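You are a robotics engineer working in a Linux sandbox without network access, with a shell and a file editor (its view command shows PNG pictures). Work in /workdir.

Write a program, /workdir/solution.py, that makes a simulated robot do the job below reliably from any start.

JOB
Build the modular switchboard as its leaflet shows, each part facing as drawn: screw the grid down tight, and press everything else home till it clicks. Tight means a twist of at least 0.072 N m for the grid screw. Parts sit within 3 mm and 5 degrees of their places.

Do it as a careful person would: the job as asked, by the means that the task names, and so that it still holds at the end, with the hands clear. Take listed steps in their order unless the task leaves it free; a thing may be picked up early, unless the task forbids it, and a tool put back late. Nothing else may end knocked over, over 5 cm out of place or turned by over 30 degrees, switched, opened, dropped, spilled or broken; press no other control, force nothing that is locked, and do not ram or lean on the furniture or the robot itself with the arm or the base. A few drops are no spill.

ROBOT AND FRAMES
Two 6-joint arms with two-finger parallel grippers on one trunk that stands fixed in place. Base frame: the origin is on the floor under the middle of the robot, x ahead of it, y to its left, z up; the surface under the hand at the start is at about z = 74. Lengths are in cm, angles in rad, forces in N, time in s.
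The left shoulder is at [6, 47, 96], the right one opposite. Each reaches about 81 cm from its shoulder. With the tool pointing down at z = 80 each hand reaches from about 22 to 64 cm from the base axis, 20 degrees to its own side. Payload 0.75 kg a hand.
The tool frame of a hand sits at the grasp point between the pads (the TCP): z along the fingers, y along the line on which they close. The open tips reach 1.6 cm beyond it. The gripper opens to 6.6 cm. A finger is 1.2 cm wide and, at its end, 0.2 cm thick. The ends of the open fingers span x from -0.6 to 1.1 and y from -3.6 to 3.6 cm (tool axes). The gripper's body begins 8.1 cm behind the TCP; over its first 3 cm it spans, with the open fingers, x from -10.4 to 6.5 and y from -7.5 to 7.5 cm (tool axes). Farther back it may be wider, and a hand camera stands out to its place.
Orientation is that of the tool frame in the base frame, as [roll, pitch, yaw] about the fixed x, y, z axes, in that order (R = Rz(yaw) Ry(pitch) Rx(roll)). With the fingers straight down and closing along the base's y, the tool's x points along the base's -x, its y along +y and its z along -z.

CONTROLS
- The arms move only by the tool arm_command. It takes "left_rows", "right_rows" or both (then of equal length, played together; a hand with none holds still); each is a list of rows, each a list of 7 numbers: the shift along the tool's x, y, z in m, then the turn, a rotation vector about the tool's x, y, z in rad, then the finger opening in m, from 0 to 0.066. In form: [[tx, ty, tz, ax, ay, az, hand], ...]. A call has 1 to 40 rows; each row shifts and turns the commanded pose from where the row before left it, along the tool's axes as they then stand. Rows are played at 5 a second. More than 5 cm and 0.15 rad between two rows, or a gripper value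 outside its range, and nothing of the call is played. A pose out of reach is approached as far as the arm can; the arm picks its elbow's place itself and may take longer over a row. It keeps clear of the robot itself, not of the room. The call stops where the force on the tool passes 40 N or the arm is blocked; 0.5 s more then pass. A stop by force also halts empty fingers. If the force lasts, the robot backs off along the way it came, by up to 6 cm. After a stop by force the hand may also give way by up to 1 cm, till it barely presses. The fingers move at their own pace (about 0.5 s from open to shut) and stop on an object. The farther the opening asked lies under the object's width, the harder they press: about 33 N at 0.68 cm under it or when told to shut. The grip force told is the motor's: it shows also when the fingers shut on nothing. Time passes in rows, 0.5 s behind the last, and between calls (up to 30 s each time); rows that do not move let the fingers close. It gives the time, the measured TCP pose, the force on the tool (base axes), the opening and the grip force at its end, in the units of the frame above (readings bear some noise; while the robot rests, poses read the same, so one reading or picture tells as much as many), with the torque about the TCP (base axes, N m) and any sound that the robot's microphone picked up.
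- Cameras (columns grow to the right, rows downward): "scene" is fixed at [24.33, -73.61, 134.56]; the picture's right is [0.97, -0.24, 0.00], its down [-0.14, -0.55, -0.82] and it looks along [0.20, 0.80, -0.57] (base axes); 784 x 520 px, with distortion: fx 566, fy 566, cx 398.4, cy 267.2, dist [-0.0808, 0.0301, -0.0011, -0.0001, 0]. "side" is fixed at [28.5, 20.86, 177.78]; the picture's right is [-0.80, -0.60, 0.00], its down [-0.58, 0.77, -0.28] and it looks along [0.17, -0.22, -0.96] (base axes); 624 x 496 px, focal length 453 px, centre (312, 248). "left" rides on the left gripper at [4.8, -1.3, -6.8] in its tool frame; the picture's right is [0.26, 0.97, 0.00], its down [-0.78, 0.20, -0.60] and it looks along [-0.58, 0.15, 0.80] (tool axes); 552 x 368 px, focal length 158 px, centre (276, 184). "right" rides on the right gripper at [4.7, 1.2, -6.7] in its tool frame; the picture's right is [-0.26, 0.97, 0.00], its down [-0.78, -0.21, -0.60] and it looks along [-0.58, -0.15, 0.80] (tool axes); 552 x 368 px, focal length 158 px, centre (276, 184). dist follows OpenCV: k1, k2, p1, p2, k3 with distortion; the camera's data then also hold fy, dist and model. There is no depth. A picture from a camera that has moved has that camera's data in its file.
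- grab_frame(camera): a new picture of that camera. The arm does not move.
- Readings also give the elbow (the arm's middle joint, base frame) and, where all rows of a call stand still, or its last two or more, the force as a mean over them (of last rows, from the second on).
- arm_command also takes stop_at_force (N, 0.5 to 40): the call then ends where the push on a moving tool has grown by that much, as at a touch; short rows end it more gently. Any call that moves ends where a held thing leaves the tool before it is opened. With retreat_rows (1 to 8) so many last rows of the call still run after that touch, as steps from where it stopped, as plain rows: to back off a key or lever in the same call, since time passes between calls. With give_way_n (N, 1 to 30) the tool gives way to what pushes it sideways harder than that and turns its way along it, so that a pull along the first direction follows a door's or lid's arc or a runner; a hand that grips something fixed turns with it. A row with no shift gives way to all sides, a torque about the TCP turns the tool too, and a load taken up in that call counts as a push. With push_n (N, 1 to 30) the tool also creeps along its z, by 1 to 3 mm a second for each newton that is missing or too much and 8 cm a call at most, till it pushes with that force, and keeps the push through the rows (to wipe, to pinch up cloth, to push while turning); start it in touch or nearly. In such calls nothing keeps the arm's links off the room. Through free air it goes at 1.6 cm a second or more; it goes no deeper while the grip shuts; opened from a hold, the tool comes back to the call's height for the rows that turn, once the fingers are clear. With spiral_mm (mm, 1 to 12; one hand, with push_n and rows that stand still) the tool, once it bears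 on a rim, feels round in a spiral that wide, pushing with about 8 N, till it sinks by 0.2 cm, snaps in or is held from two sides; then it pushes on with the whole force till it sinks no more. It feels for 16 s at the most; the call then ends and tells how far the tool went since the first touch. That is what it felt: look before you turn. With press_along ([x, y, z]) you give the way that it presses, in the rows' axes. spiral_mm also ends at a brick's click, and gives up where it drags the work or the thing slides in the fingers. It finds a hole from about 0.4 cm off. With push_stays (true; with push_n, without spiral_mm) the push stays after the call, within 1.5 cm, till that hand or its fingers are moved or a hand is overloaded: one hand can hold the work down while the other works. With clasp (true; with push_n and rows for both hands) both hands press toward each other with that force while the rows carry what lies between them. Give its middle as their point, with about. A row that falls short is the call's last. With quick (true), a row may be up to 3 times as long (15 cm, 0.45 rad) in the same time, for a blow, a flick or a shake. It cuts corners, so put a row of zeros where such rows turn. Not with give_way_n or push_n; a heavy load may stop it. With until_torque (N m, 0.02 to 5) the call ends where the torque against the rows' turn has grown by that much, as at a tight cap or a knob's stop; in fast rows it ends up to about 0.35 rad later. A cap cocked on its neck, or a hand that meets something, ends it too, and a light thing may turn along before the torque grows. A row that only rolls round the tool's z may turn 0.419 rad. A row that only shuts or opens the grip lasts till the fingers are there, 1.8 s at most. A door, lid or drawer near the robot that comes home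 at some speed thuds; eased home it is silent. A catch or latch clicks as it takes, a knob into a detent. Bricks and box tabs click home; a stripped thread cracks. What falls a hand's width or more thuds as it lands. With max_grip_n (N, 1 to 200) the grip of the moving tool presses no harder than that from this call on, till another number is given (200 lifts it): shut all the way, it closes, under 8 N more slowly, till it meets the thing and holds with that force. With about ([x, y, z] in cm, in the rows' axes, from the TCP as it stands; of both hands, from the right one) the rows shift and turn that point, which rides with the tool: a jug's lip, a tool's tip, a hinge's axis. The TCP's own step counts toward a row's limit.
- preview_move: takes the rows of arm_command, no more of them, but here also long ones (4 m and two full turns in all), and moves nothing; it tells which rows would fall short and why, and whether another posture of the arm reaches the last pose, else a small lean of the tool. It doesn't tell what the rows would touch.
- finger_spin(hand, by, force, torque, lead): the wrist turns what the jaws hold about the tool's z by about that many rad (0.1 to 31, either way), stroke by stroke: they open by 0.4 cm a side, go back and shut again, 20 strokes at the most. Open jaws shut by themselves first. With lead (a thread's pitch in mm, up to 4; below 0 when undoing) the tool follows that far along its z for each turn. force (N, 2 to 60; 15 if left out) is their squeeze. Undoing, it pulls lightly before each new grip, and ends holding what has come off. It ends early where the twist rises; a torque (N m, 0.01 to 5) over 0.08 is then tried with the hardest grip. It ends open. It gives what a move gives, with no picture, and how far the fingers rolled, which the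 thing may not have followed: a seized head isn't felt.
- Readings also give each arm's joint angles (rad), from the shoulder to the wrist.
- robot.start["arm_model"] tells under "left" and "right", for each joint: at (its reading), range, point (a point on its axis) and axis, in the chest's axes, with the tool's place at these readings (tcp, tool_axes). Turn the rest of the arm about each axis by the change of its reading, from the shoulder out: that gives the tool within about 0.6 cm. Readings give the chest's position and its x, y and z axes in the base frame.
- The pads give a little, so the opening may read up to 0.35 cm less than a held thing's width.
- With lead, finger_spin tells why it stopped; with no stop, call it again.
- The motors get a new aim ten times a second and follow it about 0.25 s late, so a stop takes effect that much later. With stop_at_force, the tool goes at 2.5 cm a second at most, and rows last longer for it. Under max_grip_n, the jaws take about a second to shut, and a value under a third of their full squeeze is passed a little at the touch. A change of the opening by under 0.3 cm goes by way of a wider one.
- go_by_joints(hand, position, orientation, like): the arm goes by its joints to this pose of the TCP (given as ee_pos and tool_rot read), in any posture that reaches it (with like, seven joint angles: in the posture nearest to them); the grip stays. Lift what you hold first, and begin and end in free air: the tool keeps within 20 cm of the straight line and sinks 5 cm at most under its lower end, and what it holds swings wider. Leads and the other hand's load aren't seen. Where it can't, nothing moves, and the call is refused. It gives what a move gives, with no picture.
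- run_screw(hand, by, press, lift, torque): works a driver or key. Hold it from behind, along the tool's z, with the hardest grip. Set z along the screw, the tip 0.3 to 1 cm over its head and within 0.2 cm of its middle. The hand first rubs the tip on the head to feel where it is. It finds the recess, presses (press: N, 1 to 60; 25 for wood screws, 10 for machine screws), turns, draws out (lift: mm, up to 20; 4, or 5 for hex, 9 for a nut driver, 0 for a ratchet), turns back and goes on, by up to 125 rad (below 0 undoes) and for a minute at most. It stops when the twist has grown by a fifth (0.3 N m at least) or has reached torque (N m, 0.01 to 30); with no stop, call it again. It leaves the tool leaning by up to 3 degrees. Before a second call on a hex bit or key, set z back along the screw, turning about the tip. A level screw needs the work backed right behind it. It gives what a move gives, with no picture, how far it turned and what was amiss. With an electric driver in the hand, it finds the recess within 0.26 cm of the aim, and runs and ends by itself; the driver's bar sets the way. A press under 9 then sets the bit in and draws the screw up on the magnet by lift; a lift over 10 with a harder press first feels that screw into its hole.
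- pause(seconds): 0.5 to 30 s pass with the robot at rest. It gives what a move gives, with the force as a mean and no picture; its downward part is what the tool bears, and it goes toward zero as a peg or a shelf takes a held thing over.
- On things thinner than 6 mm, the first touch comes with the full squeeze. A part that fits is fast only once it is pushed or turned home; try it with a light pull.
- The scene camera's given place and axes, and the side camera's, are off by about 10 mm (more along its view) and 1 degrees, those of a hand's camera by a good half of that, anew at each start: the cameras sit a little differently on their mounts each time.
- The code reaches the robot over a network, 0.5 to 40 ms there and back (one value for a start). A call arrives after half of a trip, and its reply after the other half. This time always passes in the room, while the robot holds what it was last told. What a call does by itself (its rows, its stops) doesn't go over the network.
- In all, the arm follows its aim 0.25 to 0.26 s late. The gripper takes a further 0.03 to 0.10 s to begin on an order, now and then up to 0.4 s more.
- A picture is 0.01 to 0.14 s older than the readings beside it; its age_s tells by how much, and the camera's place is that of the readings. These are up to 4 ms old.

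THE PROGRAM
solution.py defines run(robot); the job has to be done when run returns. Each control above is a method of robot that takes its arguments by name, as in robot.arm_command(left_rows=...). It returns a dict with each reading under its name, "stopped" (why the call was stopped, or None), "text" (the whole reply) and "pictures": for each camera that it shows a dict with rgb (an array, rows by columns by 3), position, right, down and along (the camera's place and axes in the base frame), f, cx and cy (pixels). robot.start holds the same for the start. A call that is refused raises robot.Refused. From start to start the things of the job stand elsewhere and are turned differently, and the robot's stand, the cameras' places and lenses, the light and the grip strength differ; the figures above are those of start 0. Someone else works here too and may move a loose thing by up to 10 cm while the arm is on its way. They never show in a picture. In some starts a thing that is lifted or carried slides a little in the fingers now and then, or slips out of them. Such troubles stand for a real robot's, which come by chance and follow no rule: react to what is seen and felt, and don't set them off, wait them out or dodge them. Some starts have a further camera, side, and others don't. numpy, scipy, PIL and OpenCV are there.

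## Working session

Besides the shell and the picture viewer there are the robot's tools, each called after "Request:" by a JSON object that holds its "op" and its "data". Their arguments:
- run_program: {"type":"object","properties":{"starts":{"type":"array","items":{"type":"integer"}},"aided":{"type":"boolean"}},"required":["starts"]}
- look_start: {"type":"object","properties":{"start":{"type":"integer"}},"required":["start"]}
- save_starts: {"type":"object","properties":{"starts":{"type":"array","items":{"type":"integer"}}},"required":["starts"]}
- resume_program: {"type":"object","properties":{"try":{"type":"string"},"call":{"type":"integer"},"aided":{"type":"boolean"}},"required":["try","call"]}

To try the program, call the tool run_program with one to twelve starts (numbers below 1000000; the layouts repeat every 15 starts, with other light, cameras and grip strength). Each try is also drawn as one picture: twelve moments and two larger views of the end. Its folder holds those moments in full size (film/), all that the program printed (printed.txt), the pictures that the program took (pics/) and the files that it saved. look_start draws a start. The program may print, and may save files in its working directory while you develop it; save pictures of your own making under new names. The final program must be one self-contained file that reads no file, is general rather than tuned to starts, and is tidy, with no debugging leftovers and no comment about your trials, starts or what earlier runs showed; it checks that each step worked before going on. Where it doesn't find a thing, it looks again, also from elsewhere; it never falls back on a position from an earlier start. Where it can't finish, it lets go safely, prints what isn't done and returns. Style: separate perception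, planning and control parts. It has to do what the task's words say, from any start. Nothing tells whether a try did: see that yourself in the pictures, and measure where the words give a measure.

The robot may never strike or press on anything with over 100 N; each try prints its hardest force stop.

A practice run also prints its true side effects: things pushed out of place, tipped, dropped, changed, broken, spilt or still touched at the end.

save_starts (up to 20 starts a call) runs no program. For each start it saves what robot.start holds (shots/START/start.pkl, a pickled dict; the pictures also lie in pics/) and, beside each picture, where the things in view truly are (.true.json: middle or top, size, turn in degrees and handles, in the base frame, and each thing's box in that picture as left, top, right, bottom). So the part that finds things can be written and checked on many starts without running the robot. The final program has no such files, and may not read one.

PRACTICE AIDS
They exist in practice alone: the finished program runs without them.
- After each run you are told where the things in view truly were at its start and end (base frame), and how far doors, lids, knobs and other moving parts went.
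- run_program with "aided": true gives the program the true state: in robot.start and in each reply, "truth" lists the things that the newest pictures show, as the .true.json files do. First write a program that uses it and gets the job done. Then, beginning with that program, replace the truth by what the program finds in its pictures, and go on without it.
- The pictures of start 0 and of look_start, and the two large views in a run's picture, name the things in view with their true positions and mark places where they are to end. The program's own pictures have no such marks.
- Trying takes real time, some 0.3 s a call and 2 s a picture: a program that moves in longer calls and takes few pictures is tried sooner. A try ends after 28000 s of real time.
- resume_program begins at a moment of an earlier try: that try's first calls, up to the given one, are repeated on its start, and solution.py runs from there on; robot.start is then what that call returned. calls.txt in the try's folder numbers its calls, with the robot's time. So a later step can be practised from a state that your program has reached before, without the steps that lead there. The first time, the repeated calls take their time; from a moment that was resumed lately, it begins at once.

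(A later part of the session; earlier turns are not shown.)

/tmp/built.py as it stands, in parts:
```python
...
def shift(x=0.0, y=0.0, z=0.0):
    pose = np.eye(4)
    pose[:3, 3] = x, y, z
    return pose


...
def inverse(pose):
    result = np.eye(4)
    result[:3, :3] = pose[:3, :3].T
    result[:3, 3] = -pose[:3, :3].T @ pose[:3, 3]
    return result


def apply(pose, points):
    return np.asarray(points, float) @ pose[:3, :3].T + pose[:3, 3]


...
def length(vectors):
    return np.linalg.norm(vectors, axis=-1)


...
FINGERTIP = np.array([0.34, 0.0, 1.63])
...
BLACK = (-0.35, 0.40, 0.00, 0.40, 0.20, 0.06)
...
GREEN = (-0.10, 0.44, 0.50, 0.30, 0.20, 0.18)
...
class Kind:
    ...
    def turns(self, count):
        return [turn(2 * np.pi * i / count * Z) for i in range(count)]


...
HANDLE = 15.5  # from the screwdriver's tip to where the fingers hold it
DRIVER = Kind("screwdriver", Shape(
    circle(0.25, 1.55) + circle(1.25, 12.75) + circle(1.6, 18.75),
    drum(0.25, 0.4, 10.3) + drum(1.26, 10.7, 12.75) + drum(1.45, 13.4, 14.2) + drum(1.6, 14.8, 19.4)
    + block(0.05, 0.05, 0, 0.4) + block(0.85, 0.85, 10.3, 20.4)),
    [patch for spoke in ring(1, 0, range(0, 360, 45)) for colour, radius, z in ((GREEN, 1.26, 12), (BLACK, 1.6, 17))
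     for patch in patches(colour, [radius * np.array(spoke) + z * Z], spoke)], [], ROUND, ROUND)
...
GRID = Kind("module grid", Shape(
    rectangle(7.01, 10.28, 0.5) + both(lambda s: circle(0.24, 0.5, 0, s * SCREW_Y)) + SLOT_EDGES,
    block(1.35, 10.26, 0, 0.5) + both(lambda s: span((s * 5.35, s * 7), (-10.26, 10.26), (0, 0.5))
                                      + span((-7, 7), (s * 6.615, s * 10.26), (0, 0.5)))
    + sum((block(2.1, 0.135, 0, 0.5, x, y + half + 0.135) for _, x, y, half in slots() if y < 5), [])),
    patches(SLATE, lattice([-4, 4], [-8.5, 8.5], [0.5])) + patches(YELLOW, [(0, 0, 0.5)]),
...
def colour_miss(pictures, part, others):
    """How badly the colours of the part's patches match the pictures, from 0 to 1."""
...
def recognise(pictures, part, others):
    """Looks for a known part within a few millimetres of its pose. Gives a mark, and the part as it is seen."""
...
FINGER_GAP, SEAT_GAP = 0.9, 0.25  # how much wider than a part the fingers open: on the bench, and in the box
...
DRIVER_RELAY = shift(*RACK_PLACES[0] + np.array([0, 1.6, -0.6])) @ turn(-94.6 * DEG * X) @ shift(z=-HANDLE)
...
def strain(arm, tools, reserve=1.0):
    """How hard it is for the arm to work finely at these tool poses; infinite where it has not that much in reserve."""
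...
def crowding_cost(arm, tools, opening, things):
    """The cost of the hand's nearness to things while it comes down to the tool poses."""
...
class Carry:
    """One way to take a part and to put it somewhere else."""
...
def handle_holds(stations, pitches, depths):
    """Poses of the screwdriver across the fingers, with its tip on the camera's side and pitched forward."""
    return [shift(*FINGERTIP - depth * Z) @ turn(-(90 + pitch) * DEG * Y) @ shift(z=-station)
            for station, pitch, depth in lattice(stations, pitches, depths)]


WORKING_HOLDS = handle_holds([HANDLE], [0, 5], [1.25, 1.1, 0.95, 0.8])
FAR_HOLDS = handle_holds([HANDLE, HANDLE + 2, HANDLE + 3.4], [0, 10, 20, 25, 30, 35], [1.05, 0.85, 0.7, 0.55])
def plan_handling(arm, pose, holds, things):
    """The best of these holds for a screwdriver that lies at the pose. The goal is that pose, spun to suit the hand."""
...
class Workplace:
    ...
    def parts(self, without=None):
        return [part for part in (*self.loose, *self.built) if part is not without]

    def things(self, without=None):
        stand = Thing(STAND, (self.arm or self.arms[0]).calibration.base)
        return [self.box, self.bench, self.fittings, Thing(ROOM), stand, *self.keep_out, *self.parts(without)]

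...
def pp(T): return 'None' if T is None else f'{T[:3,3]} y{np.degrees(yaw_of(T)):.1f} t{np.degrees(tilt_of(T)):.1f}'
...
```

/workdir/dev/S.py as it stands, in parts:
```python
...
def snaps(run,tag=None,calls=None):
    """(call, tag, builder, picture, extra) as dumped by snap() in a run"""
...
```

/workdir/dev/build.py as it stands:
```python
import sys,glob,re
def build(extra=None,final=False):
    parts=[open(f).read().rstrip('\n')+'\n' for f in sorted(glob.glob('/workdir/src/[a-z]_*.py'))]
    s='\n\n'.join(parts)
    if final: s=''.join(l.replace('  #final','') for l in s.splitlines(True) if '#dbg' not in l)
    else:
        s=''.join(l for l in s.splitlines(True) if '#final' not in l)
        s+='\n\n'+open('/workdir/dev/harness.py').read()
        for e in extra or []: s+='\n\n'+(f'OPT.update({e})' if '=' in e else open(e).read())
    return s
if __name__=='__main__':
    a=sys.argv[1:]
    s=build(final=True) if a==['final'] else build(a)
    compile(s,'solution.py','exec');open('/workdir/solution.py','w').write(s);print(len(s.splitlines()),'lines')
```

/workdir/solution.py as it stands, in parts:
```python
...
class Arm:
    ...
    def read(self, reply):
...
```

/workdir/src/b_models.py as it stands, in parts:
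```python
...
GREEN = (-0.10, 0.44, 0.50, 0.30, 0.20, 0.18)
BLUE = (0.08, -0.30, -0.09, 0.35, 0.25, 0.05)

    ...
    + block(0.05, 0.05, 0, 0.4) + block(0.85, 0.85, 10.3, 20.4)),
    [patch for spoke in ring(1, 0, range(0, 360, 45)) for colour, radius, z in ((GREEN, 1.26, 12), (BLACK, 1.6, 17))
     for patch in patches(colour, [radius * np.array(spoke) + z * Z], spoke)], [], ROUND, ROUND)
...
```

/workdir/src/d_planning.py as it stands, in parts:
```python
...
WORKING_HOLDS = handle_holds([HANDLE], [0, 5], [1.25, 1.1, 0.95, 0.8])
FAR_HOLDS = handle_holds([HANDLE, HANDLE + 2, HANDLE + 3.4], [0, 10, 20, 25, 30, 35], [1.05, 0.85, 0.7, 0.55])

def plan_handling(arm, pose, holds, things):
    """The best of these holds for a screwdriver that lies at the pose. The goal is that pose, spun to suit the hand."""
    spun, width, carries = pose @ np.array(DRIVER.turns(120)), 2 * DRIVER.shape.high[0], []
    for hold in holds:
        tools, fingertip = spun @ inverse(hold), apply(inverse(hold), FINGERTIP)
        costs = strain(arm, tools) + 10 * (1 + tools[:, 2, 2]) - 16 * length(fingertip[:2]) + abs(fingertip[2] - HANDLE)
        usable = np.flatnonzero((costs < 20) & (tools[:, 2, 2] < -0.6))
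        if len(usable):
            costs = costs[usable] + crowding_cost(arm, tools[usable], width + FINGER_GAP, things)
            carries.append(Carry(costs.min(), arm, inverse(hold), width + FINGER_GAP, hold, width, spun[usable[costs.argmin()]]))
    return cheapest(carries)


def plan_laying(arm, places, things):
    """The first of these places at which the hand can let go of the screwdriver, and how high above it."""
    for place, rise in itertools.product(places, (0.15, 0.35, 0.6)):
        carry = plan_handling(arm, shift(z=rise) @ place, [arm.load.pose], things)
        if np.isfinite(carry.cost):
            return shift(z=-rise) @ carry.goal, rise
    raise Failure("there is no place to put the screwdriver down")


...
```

```bash
cd /workdir && cat > /tmp/a.py <<'E'
from dev.ed import sub
sub('d','FAR_HOLDS = handle_holds([HANDLE, HANDLE + 2, HANDLE + 3.4],','FAR_HOLDS = handle_holds([HANDLE, HANDLE + 0.5, HANDLE + 3.7, HANDLE + 4],')
sub('d','- 16 * length(fingertip[:2]) + abs(fingertip[2] - HANDLE)','- 16 * length(fingertip[:2]) + 2 * abs(fingertip[2] - HANDLE)')
sub('d','''    spun, width, carries = pose @ np.array(DRIVER.turns(120)), 2 * DRIVER.shape.high[0], []''','''    spun, opening, carries = pose @ np.array(DRIVER.turns(120)), 2 * DRIVER.shape.high[0] + FINGER_GAP, []''')
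sub('d','''            costs = costs[usable] + crowding_cost(arm, tools[usable], width + FINGER_GAP, things)
            carries.append(Carry(costs.min(), arm, inverse(hold), width + FINGER_GAP, hold, width, spun[usable[costs.argmin()]]))''','''            costs = costs[usable] + crowding_cost(arm, tools[usable], opening, things)
            carries.append(Carry(costs.min(), arm, inverse(hold), opening, hold, 2.7, spun[usable[costs.argmin()]]))''')
sub('d','(0.15, 0.35, 0.6)','(0.35, 0.6)')
sub('b','''BLUE = (0.08''','''LIME = (0.42, 0.45, 0.41, 0.35, 0.20, 0.18)
RUBBER = (0.00, 0.53, 0.00, 0.45, 0.20, 0.06)
BLUE = (0.08''')
sub('b','((GREEN, 1.26, 12), (BLACK, 1.6, 17))','((LIME, 1.26, 12), (RUBBER, 1.6, 17))')
E
python3 - < /tmp/a.py; for s in 0 8 10 14; do echo == $s; grep -E "PLAN driver|confirm screwd|identify|FAILURE|^\S+ at|held|set down|width" runs/063_start$s/say.txt | cut -c1-190 | tail -32; done
```

```text
== 0
[270] at <8 2 11|0.2 -0.1 -0.1> [-4. 1. 1.6]
[273] held 50 66 <7 -29 -5|0.3 0.1 -0.8> w 3.07
[280] set down <12 -2 45|-0.2 -0.5 0.0> [-1.9 2.2 13.1]
[282] PLAN driver -19.22 [-4. 13.15 2.84] [[-1. 0. 0. ] [15.84 0. 0.38]] [0.33 0.58 1.76 0.13 0.8 1.83]
[285] confirm screwdriver 0.98 <13 -19 3|0.2 0.0 2.1> 0.0
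[288] confirm screwdriver 0.98 <-1 -2 -4|0.2 0.0 0.1> 0.0
[290] at <2 -4 7|-0.1 -0.0 -0.0> [-5.3 1.9 1.7]
[293] held 62 78 <-2 -1 12|0.0 -0.8 -0.1> w 3.14
[307] set down <6 4 9|0.2 -0.1 0.0> [-1.3 0.8 6. ]
[310] confirm screwdriver 0.97 <-5 -0 0|-0.0 0.0 -1.0> 0.0
[310] PLAN driver -9.2 [-4.05 13.15 2.84] [[-0.91 0. -0.42] [17.47 0. 8.57]] [0.05 0.6 1.84 0.77 0.84 1.06]
[313] confirm screwdriver 0.73 <-4 0 2|-0.0 -0.0 -0.3> 0.0
[316] confirm screwdriver 0.68 <9 2 4|-0.0 0.0 0.3> 0.0
[318] at <3 -2 -2|-0.0 0.1 0.1> [-4.5 -0.1 1.9]
[321] held 51 60 <-10 -48 24|0.5 -0.8 -1.3> w 2.5
[329] set down <-11 4 35|0.3 0.1 -0.2> [-1.3 0.8 0.7]
[332] confirm screwdriver 0.33 <11 -4 1|-0.0 -0.0 -1.0> 0.0
[332] FAILURE the screwdriver is not where it was
[351] identify screwdriver [15.26 -9.76 0.68] y-1.5 t86.9 [(0.64, '[15.33 -9.77 0.74] y-1.3 t87.0'), (0.64, '[15.34 -9.79 0.73] y178.7 t87.2')]
[399] identify screwdriver [14.96 -9.8 0.65] y-3.3 t86.9 [(0.71, '[15.21 -9.75 0.74] y-1.9 t87.1'), (0.71, '[15.22 -9.76 0.73] y178.2 t87.2')]
[405] PLAN driver 2.09 [15.21 -9.75 0.74] [[-0.87 0. -0.5 ] [16.71 0. 10.38]] [0.44 1.17 0.69 0.43 0.74 1.61]
[408] confirm screwdriver 0.67 <-5 4 14|-0.2 0.0 -0.0> 0.0
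[411] confirm screwdriver 0.79 <3 1 5|-0.1 0.0 0.2> 0.0
[413] at <7 8 5|0.0 0.0 0.2> [-10.2 4.9 2.7]
[414] width 2.4
[416] FAILURE the fingers missed the screwdriver
[417] PLAN driver -0.14 [15.2 -9.7 0.93] [[-0.87 0. -0.5 ] [16.71 0. 10.23]] [0.44 1.17 0.7 0.44 0.73 1.61]
[420] confirm screwdriver 0.67 <12 -4 2|0.0 0.0 0.3> 0.0
[423] confirm screwdriver 0.76 <2 2 2|0.0 0.0 0.2> 0.0
[427] at <11 8 11|-0.0 -0.3 0.1> [13.3 -6.2 -3.8]
[428] width 2.43
[430] LAST FAILURE the fingers missed the screwdriver
== 8
[148] at <-2 -3 -2|-0.0 -0.1 -0.2> [1.9 -1.2 0.3]
[151] held 186 209 <3 -1 4|-0.0 -0.1 -0.1> w 2.62
[168] PLAN driver 1.47 [15.33 -9.68 0.68] [[-0.94 0. -0.34] [18.1 0. 7.39]] [0.54 1.17 0.67 0.01 0.78 1.96]
[171] confirm screwdriver 0.35 <27 -9 1|-0.0 0.0 0.7> 0.0
[171] FAILURE the screwdriver is not where it was
[190] identify screwdriver [15.25 -9.66 0.73] y-0.6 t87.3 [(0.81, '[15.44 -9.7 0.73] y0.5 t87.2'), (0.81, '[15.46 -9.7 0.71] y-179.4 t87.2')]
[190] PLAN driver 1.29 [15.44 -9.7 0.73] [[-0.87 0. -0.5 ] [16.71 0. 10.38]] [0.48 1.17 0.71 0.33 0.75 1.7 ]
[193] confirm screwdriver 0.59 <-1 10 -2|0.1 -0.0 -1.4> 0.0
[197] confirm screwdriver 0.67 <-54 5 14|-0.3 -0.0 -0.7> 0.0
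[199] at <1 -15 70|-0.2 -0.0 -0.0> [-14.7 7.4 10.5]
[199] FAILURE something keeps the hand from the screwdriver
[218] identify screwdriver [15.33 -9.71 0.62] y-0.4 t86.8 [(0.83, '[15.44 -9.69 0.68] y0.4 t86.9'), (0.81, '[15.45 -9.7 0.7 ] y-179.5 t87.2')]
[218] PLAN driver -0.06 [15.44 -9.69 0.68] [[-0.91 0. -0.42] [17.47 0. 8.92]] [0.51 1.14 0.74 0.16 0.71 1.83]
[221] confirm screwdriver 0.38 <21 -11 3|-0.1 0.0 0.8> 0.0
[221] FAILURE the screwdriver is not where it was
[240] identify screwdriver [15.25 -9.69 0.73] y-0.7 t87.3 [(0.8, '[15.04 -9.7 0.65] y-1.4 t86.9'), (0.77, '[15.4 -9.7 0.67] y180.0 t87.0')]
[240] PLAN driver 1.24 [15.04 -9.7 0.65] [[-0.91 0. -0.42] [17.47 0. 8.92]] [0.51 1.16 0.7 0.19 0.73 1.78]
[243] confirm screwdriver 0.45 <25 13 -0|0.0 -0.0 0.4> 0.0
[246] confirm screwdriver 0.52 <4 3 -1|0.0 -0.0 0.0> 0.0
[250] at <17 -3 43|-0.2 -0.0 -0.2> [1.7 -0.1 4.6]
[250] FAILURE something keeps the hand from the screwdriver
[269] identify screwdriver [14.17 -9.67 0.69] y-5.0 t87.0 [(0.75, '[14.24 -9.69 0.72] y-4.6 t87.0'), (0.78, '[14.28 -9.71 0.67] y175.5 t87.0')]
[269] PLAN driver 2.11 [14.24 -9.69 0.72] [[-0.94 0. -0.34] [18.1 0. 7.54]] [0.53 1.16 0.71 0.07 0.71 1.82]
[272] confirm screwdriver 0.34 <12 -15 1|0.0 0.0 0.5> 0.0
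[272] FAILURE the screwdriver is not where it was
[291] identify screwdriver [14.14 -9.68 0.73] y-5.1 t87.0 [(0.84, '[14.36 -9.69 0.66] y-4.0 t86.7'), (0.77, '[14.17 -9.74 0.97] y175.3 t88.2')]
[291] PLAN driver 1.69 [14.36 -9.69 0.66] [[-0.94 0. -0.34] [18.1 0. 7.54]] [0.53 1.15 0.72 0.05 0.71 1.85]
[294] confirm screwdriver 0.36 <3 15 -0|0.0 -0.0 -1.5> 0.0
[294] LAST FAILURE the screwdriver is not where it was
== 10
[169] confirm screwdriver 0.73 <-4 8 1|-0.0 0.0 0.1> 0.0
[172] confirm screwdriver 0.66 <-6 -0 0|-0.1 0.0 -0.1> 0.0
[176] at <2 -9 24|-0.2 -0.1 0.0> [-8.9 6.1 5.1]
[177] width 2.42
[179] FAILURE the fingers missed the screwdriver
[180] PLAN driver -9.58 [15.06 -9.58 0.66] [[-0.94 0. -0.34] [18.1 0. 7.04]] [0.63 1.07 0.8 0.21 0.98 2.03]
[183] confirm screwdriver 0.67 <-60 7 4|-0.1 -0.0 -1.3> 0.0
[186] confirm screwdriver 0.75 <2 0 -0|-0.0 -0.0 0.1> 0.0
[190] at <9 1 16|-0.1 0.1 -0.0> [-6.6 6.3 5.4]
[191] width 2.44
[193] FAILURE the fingers missed the screwdriver
[194] PLAN driver -9.58 [14.48 -9.51 0.69] [[-0.94 0. -0.34] [18.1 0. 7.04]] [0.63 1.06 0.81 0.22 0.98 2.01]
[197] confirm screwdriver 0.72 <31 -1 0|-0.1 0.0 1.0> 0.0
[202] confirm screwdriver 0.7 <-4 2 2|0.0 -0.0 -0.2> 0.0
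[206] at <-5 -8 16|-0.0 -0.2 -0.2> [-0.8 1.3 13.9]
[207] width 2.42
[209] FAILURE the fingers missed the screwdriver
[210] PLAN driver -9.58 [14.75 -9.5 0.71] [[-0.94 0. -0.34] [18.1 0. 7.04]] [0.63 1.06 0.82 0.22 0.97 2.02]
[213] confirm screwdriver 0.7 <69 15 2|-0.1 0.0 1.8> 0.0
[217] confirm screwdriver 0.7 <0 0 1|-0.0 -0.0 0.1> 0.0
[221] at <-7 -10 15|-0.0 0.0 -0.0> [-5.1 4.5 11.9]
[222] width 2.42
[224] FAILURE the fingers missed the screwdriver
[225] PLAN driver -9.66 [15.45 -9.35 0.74] [[-0.94 0. -0.34] [18.1 0. 7.04]] [0.63 1.05 0.84 0.21 0.95 2.06]
[228] confirm screwdriver 0.66 <115 3 1|-0.0 0.0 3.8> 0.0
[228] FAILURE the screwdriver or a part beside it lies otherwise than it seemed
[229] PLAN driver -10.14 [16.59 -9.32 0.75] [[-0.94 0. -0.34] [18.1 0. 7.04]] [0.63 1.07 0.79 0.22 1. 2.13]
[232] confirm screwdriver 0.72 <6 -1 -1|-0.0 -0.0 0.3> 0.0
[235] confirm screwdriver 0.66 <4 -1 0|-0.1 -0.0 0.2> 0.0
[239] at <3 -3 16|-0.1 -0.1 0.2> [1.5 -0.3 11.6]
[240] width 2.42
[242] LAST FAILURE the fingers missed the screwdriver
== 14
[278] set down <1 -5 34|-0.1 -0.1 0.0> [-2.6 1.3 14.8]
[281] confirm screwdriver 1.01 <10 -14 -5|0.3 0.0 0.3> 0.0
[281] PLAN driver -10.49 [-3.9 13.01 2.8 ] [[-0.94 0. -0.34] [18.1 0. 7.04]] [0.13 0.48 2.07 0.7 0.69 1.21]
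[284] confirm screwdriver 0.71 <13 12 1|0.0 0.0 0.2> 0.0
[287] confirm screwdriver 0.75 <-7 -17 11|-0.0 -0.0 -0.3> 0.0
[289] at <4 2 -5|0.0 0.0 0.0> [-3.6 1.1 1.1]
[290] width 2.45
[292] FAILURE the fingers missed the screwdriver
[293] PLAN driver -11.25 [-3.84 12.96 2.91] [[-0.94 0. -0.34] [18.1 0. 7.04]] [0.13 0.48 2.07 0.69 0.7 1.21]
[296] confirm screwdriver 0.86 <-11 -7 1|0.0 -0.0 -1.0> 0.0
[299] confirm screwdriver 0.74 <-3 5 3|0.0 -0.0 -0.1> 0.0
[301] at <-0 9 -3|0.1 0.2 0.2> [-3.2 0. 2.5]
[304] held 49 62 <11 -19 -39|0.1 1.1 -0.5> w 2.51
[312] set down <27 -2 33|-0.3 -0.3 0.3> [12.9 -7.8 -3.2]
[315] confirm screwdriver 0.52 <-2 -22 -3|0.0 -0.0 -0.0> 0.0
[321] PLAN driver -6.97 [15.39 -9.89 0.53] [[-0.94 0. -0.34] [18.1 0. 7.04]] [0.54 1.11 0.75 0.13 0.95 2.09]
[324] confirm screwdriver 0.58 <-21 8 2|0.0 -0.0 -0.9> 0.0
[328] confirm screwdriver 0.46 <17 -4 3|-0.0 0.0 0.8> 0.0
[330] at <34 -6 87|-0.5 -0.5 0.1> [-6.3 4.7 12.1]
[330] FAILURE something keeps the hand from the screwdriver
[349] identify screwdriver [15.18 -9.72 0.73] y-0.6 t87.1 [(0.74, '[15.16 -9.73 0.75] y-0.6 t87.0'), (0.73, '[15.06 -9.72 0.59] y179.0 t86.7')]
[349] PLAN driver -7.77 [15.16 -9.73 0.75] [[-0.94 0. -0.34] [18.1 0. 7.04]] [0.54 1.11 0.75 0.15 0.95 2.06]
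[352] confirm screwdriver 0.62 <-5 -7 3|-0.0 -0.0 -0.2> 0.0
[355] confirm screwdriver 0.57 <17 -86 -4|0.1 0.0 0.7> 0.0
[357] at <51 18 68|-0.3 -0.8 0.1> [0.4 1.5 9.8]
[357] FAILURE something keeps the hand from the screwdriver
[376] identify screwdriver [15.15 -9.72 0.7 ] y-0.8 t87.0 [(0.71, '[15.18 -9.74 0.81] y-0.7 t87.1'), (0.64, '[14.99 -9.75 0.62] y178.6 t86.8')]
[376] PLAN driver -7.95 [15.18 -9.74 0.81] [[-0.94 0. -0.34] [18.1 0. 7.04]] [0.54 1.11 0.75 0.15 0.95 2.05]
[379] confirm screwdriver 0.6 <-17 -3 3|-0.0 -0.0 -0.6> 0.0
[382] confirm screwdriver 0.6 <-1 0 3|0.0 0.0 0.0> 0.0
[384] at <9 -22 79|-0.1 -0.4 -0.3> [-7.2 5.1 9.4]
[384] LAST FAILURE something keeps the hand from the screwdriver
```

```bash
cd /workdir && cat > /tmp/a.py <<'E'
from dev.S import *
import dev.S as S
S._SAY[0]=''
for r in ('063_start0','063_start8','063_start10','063_start14'):
    out=[]
    for i,t,J,p,part in snaps(r,'confirm'):
        if part.kind is DRIVER:
            m,seen=recognise([p],part,[J.box,*J.parts(part)])
            out.append((i,round(m,2),round(colour_miss([p],seen,[J.box]),2) if seen else None))
    print(r,out)
def show(c,arm):
    if np.isinf(c.cost): return 'none'
    T=c.goal@c.take;f=apply(inverse(c.held),FINGERTIP);return f'c{c.cost:.0f} s{strain(arm,T):.1f} st{f[2]:.1f} d{length(f[:2]):.2f} p{np.degrees(-np.arcsin(c.held[2,2])):.0f} r{np.degrees(np.arcsin(T[2,1])):.0f}'
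for r in ('063_start0','063_start8','063_start10','063_start14','062_start0','062_start8','057_start45','057_start53','057_start48','057_start59','057_start46','061_start6'):
    try: i,t,J,p,part=next(snaps(r,'confirm'))
    except Exception as e: print(r,e);continue
    arm=J.arms[0];J.arm=arm;arm.linkage.posture=1
    d=[q for q in J.loose if q.kind is DRIVER]
    if not d: print(r,'nodriver');continue
    d=d[0];J.loose=[q for q in J.loose if q.kind is not GRID]
    c=plan_handling(arm,d.pose,FAR_HOLDS,J.things(d))
    print(r,pp(d.pose),show(plan_handling(arm,d.pose,WORKING_HOLDS,J.things(d)),arm),'|',show(c,arm),'|',show(plan_handling(arm,shift(z=.35)@d.pose,FAR_HOLDS,J.things(d)),arm),'|',c.held is not None and show(plan_handling(arm,shift(z=.35)@DRIVER_RELAY,[c.held],J.things(d)),arm))
E
python3 - < /tmp/a.py
```

```text
063_start0 [(174, 0.76, 0.13), (177, 0.76, 0.13), (203, 0.77, 0.15), (208, 0.77, 0.11), (234, 0.77, 0.14), (237, 0.81, 0.13), (263, 0.78, 0.15), (268, 0.82, 0.12), (285, 1.09, 0.03), (288, 1.08, 0.03), (310, 1.08, 0.02), (313, 0.91, 0.06), (316, 0.85, 0.07), (332, 0.65, 0.13), (408, 0.95, 0.11), (411, 1.04, 0.09), (420, 0.96, 0.12), (423, 1.02, 0.09)]
063_start8 [(171, 0.67, 0.09), (193, 0.87, 0.04), (197, 0.92, 0.06), (221, 0.71, 0.07), (243, 0.76, 0.07), (246, 0.83, 0.07), (272, 0.67, 0.08), (294, 0.68, 0.08)]
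063_start10 [(169, 1.03, 0.05), (172, 0.98, 0.07), (183, 0.94, 0.13), (186, 1.01, 0.04), (197, 0.98, 0.13), (202, 0.95, 0.05), (213, 0.95, 0.12), (217, 0.96, 0.05), (228, 0.92, 0.12), (232, 0.95, 0.12), (235, 0.93, 0.13)]
063_start14 [(177, 0.89, 0.04), (181, 0.79, 0.05), (205, 0.86, 0.04), (208, 0.81, 0.03), (234, 0.88, 0.05), (237, 0.78, 0.06), (256, 1.08, 0.02), (259, 1.04, 0.02), (281, 1.11, 0.03), (284, 0.86, 0.06), (287, 0.88, 0.08), (296, 0.99, 0.06), (299, 0.88, 0.08), (315, 0.8, 0.14), (324, 0.85, 0.13), (328, 0.72, 0.13), (352, 0.89, 0.13), (355, 0.79, 0.05), (379, 0.87, 0.13), (382, 0.86, 0.13)]
063_start0 [15.24 -9.65  0.68] y-0.3 t87.2 none | c5 s2.0 st19.1 d0.61 p30 r-24 | c-1 s1.8 st18.8 d0.95 p25 r-27 | c3 s0.0 st19.1 d0.61 p30 r6
063_start8 [15.33 -9.68  0.68] y0.1 t87.1 none | c4 s1.3 st18.9 d0.63 p25 r-27 | c-2 s1.6 st18.8 d0.95 p25 r-27 | c-1 s0.0 st18.9 d0.63 p25 r-0
063_start10 [15.16 -9.66  0.64] y-0.7 t86.9 none | c-9 s1.1 st15.6 d0.95 p25 r-12 | c-12 s1.1 st15.6 d0.95 p25 r-12 | c-14 s0.0 st15.6 d0.95 p25 r-0
063_start14 [15.41 -9.67  0.56] y0.3 t86.6 none | c-5 s1.4 st15.6 d0.74 p30 r-15 | c-10 s1.4 st15.6 d0.95 p25 r-18 | c-10 s0.0 st15.6 d0.74 p30 r-0
062_start0 [15.34 -9.62  0.66] y0.1 t87.1 none | c5 s2.3 st19.0 d0.66 p20 r-27 | c-1 s1.6 st18.8 d0.95 p25 r-27 | c-3 s0.0 st19.0 d0.66 p20 r-0
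062_start8 [15.25 -9.67  0.67] y-0.4 t87.0 none | c4 s1.5 st18.9 d0.63 p25 r-27 | c-2 s1.8 st18.8 d0.95 p25 r-27 | c-1 s0.0 st18.9 d0.63 p25 r-0
057_start45 [15.23 -9.64  0.45] y-0.4 t86.1 none | c3 s2.0 st18.8 d0.74 p30 r-26 | c-3 s1.4 st18.8 d0.95 p25 r-29 | c-2 s0.0 st18.8 d0.74 p30 r-0
057_start53 [15.41 -9.67  0.65] y0.3 t86.8 none | c3 s2.0 st19.1 d0.74 p30 r-24 | c-2 s1.6 st18.8 d0.95 p25 r-27 | c-0 s0.0 st19.1 d0.74 p30 r-0
057_start48 [15.28 -9.64  0.69] y0.0 t87.2 none | c-6 s1.9 st15.6 d0.74 p30 r-12 | c-10 s1.7 st15.6 d0.95 p25 r-15 | c-10 s0.0 st15.6 d0.74 p30 r-0
057_start59 [15.4  -9.67  0.47] y0.2 t86.1 none | c-6 s1.6 st15.6 d0.74 p30 r-15 | c-10 s1.5 st15.6 d0.95 p25 r-18 | c-10 s0.0 st15.6 d0.74 p30 r-0
057_start46 [15.36 -9.68  0.61] y0.3 t86.5 c-11 s2.0 st15.4 d1.10 p5 r-15 | c-12 s0.4 st15.6 d0.99 p20 r-9 | c-14 s0.4 st15.6 d0.99 p20 r-9 | c-15 s0.0 st15.6 d0.99 p20 r-0
061_start6 [15.47 -9.67  0.56] y0.8 t86.5 none | c-9 s1.3 st15.6 d0.95 p25 r-12 | c-12 s1.3 st15.6 d0.95 p25 r-12 | c-14 s0.0 st15.6 d0.95 p25 r-0
```

```bash
cd /workdir && python3 dev/build.py clock=3200 fails=9 && python3 -c "import ast;ast.parse(open('solution.py').read())" && cp -r src bak/src_064 && df -h /workdir | tail -1 && du -sh runs
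```

```text
3081 lines
/dev/vda        252G   11G   71G  14% /
7.9G	runs
```

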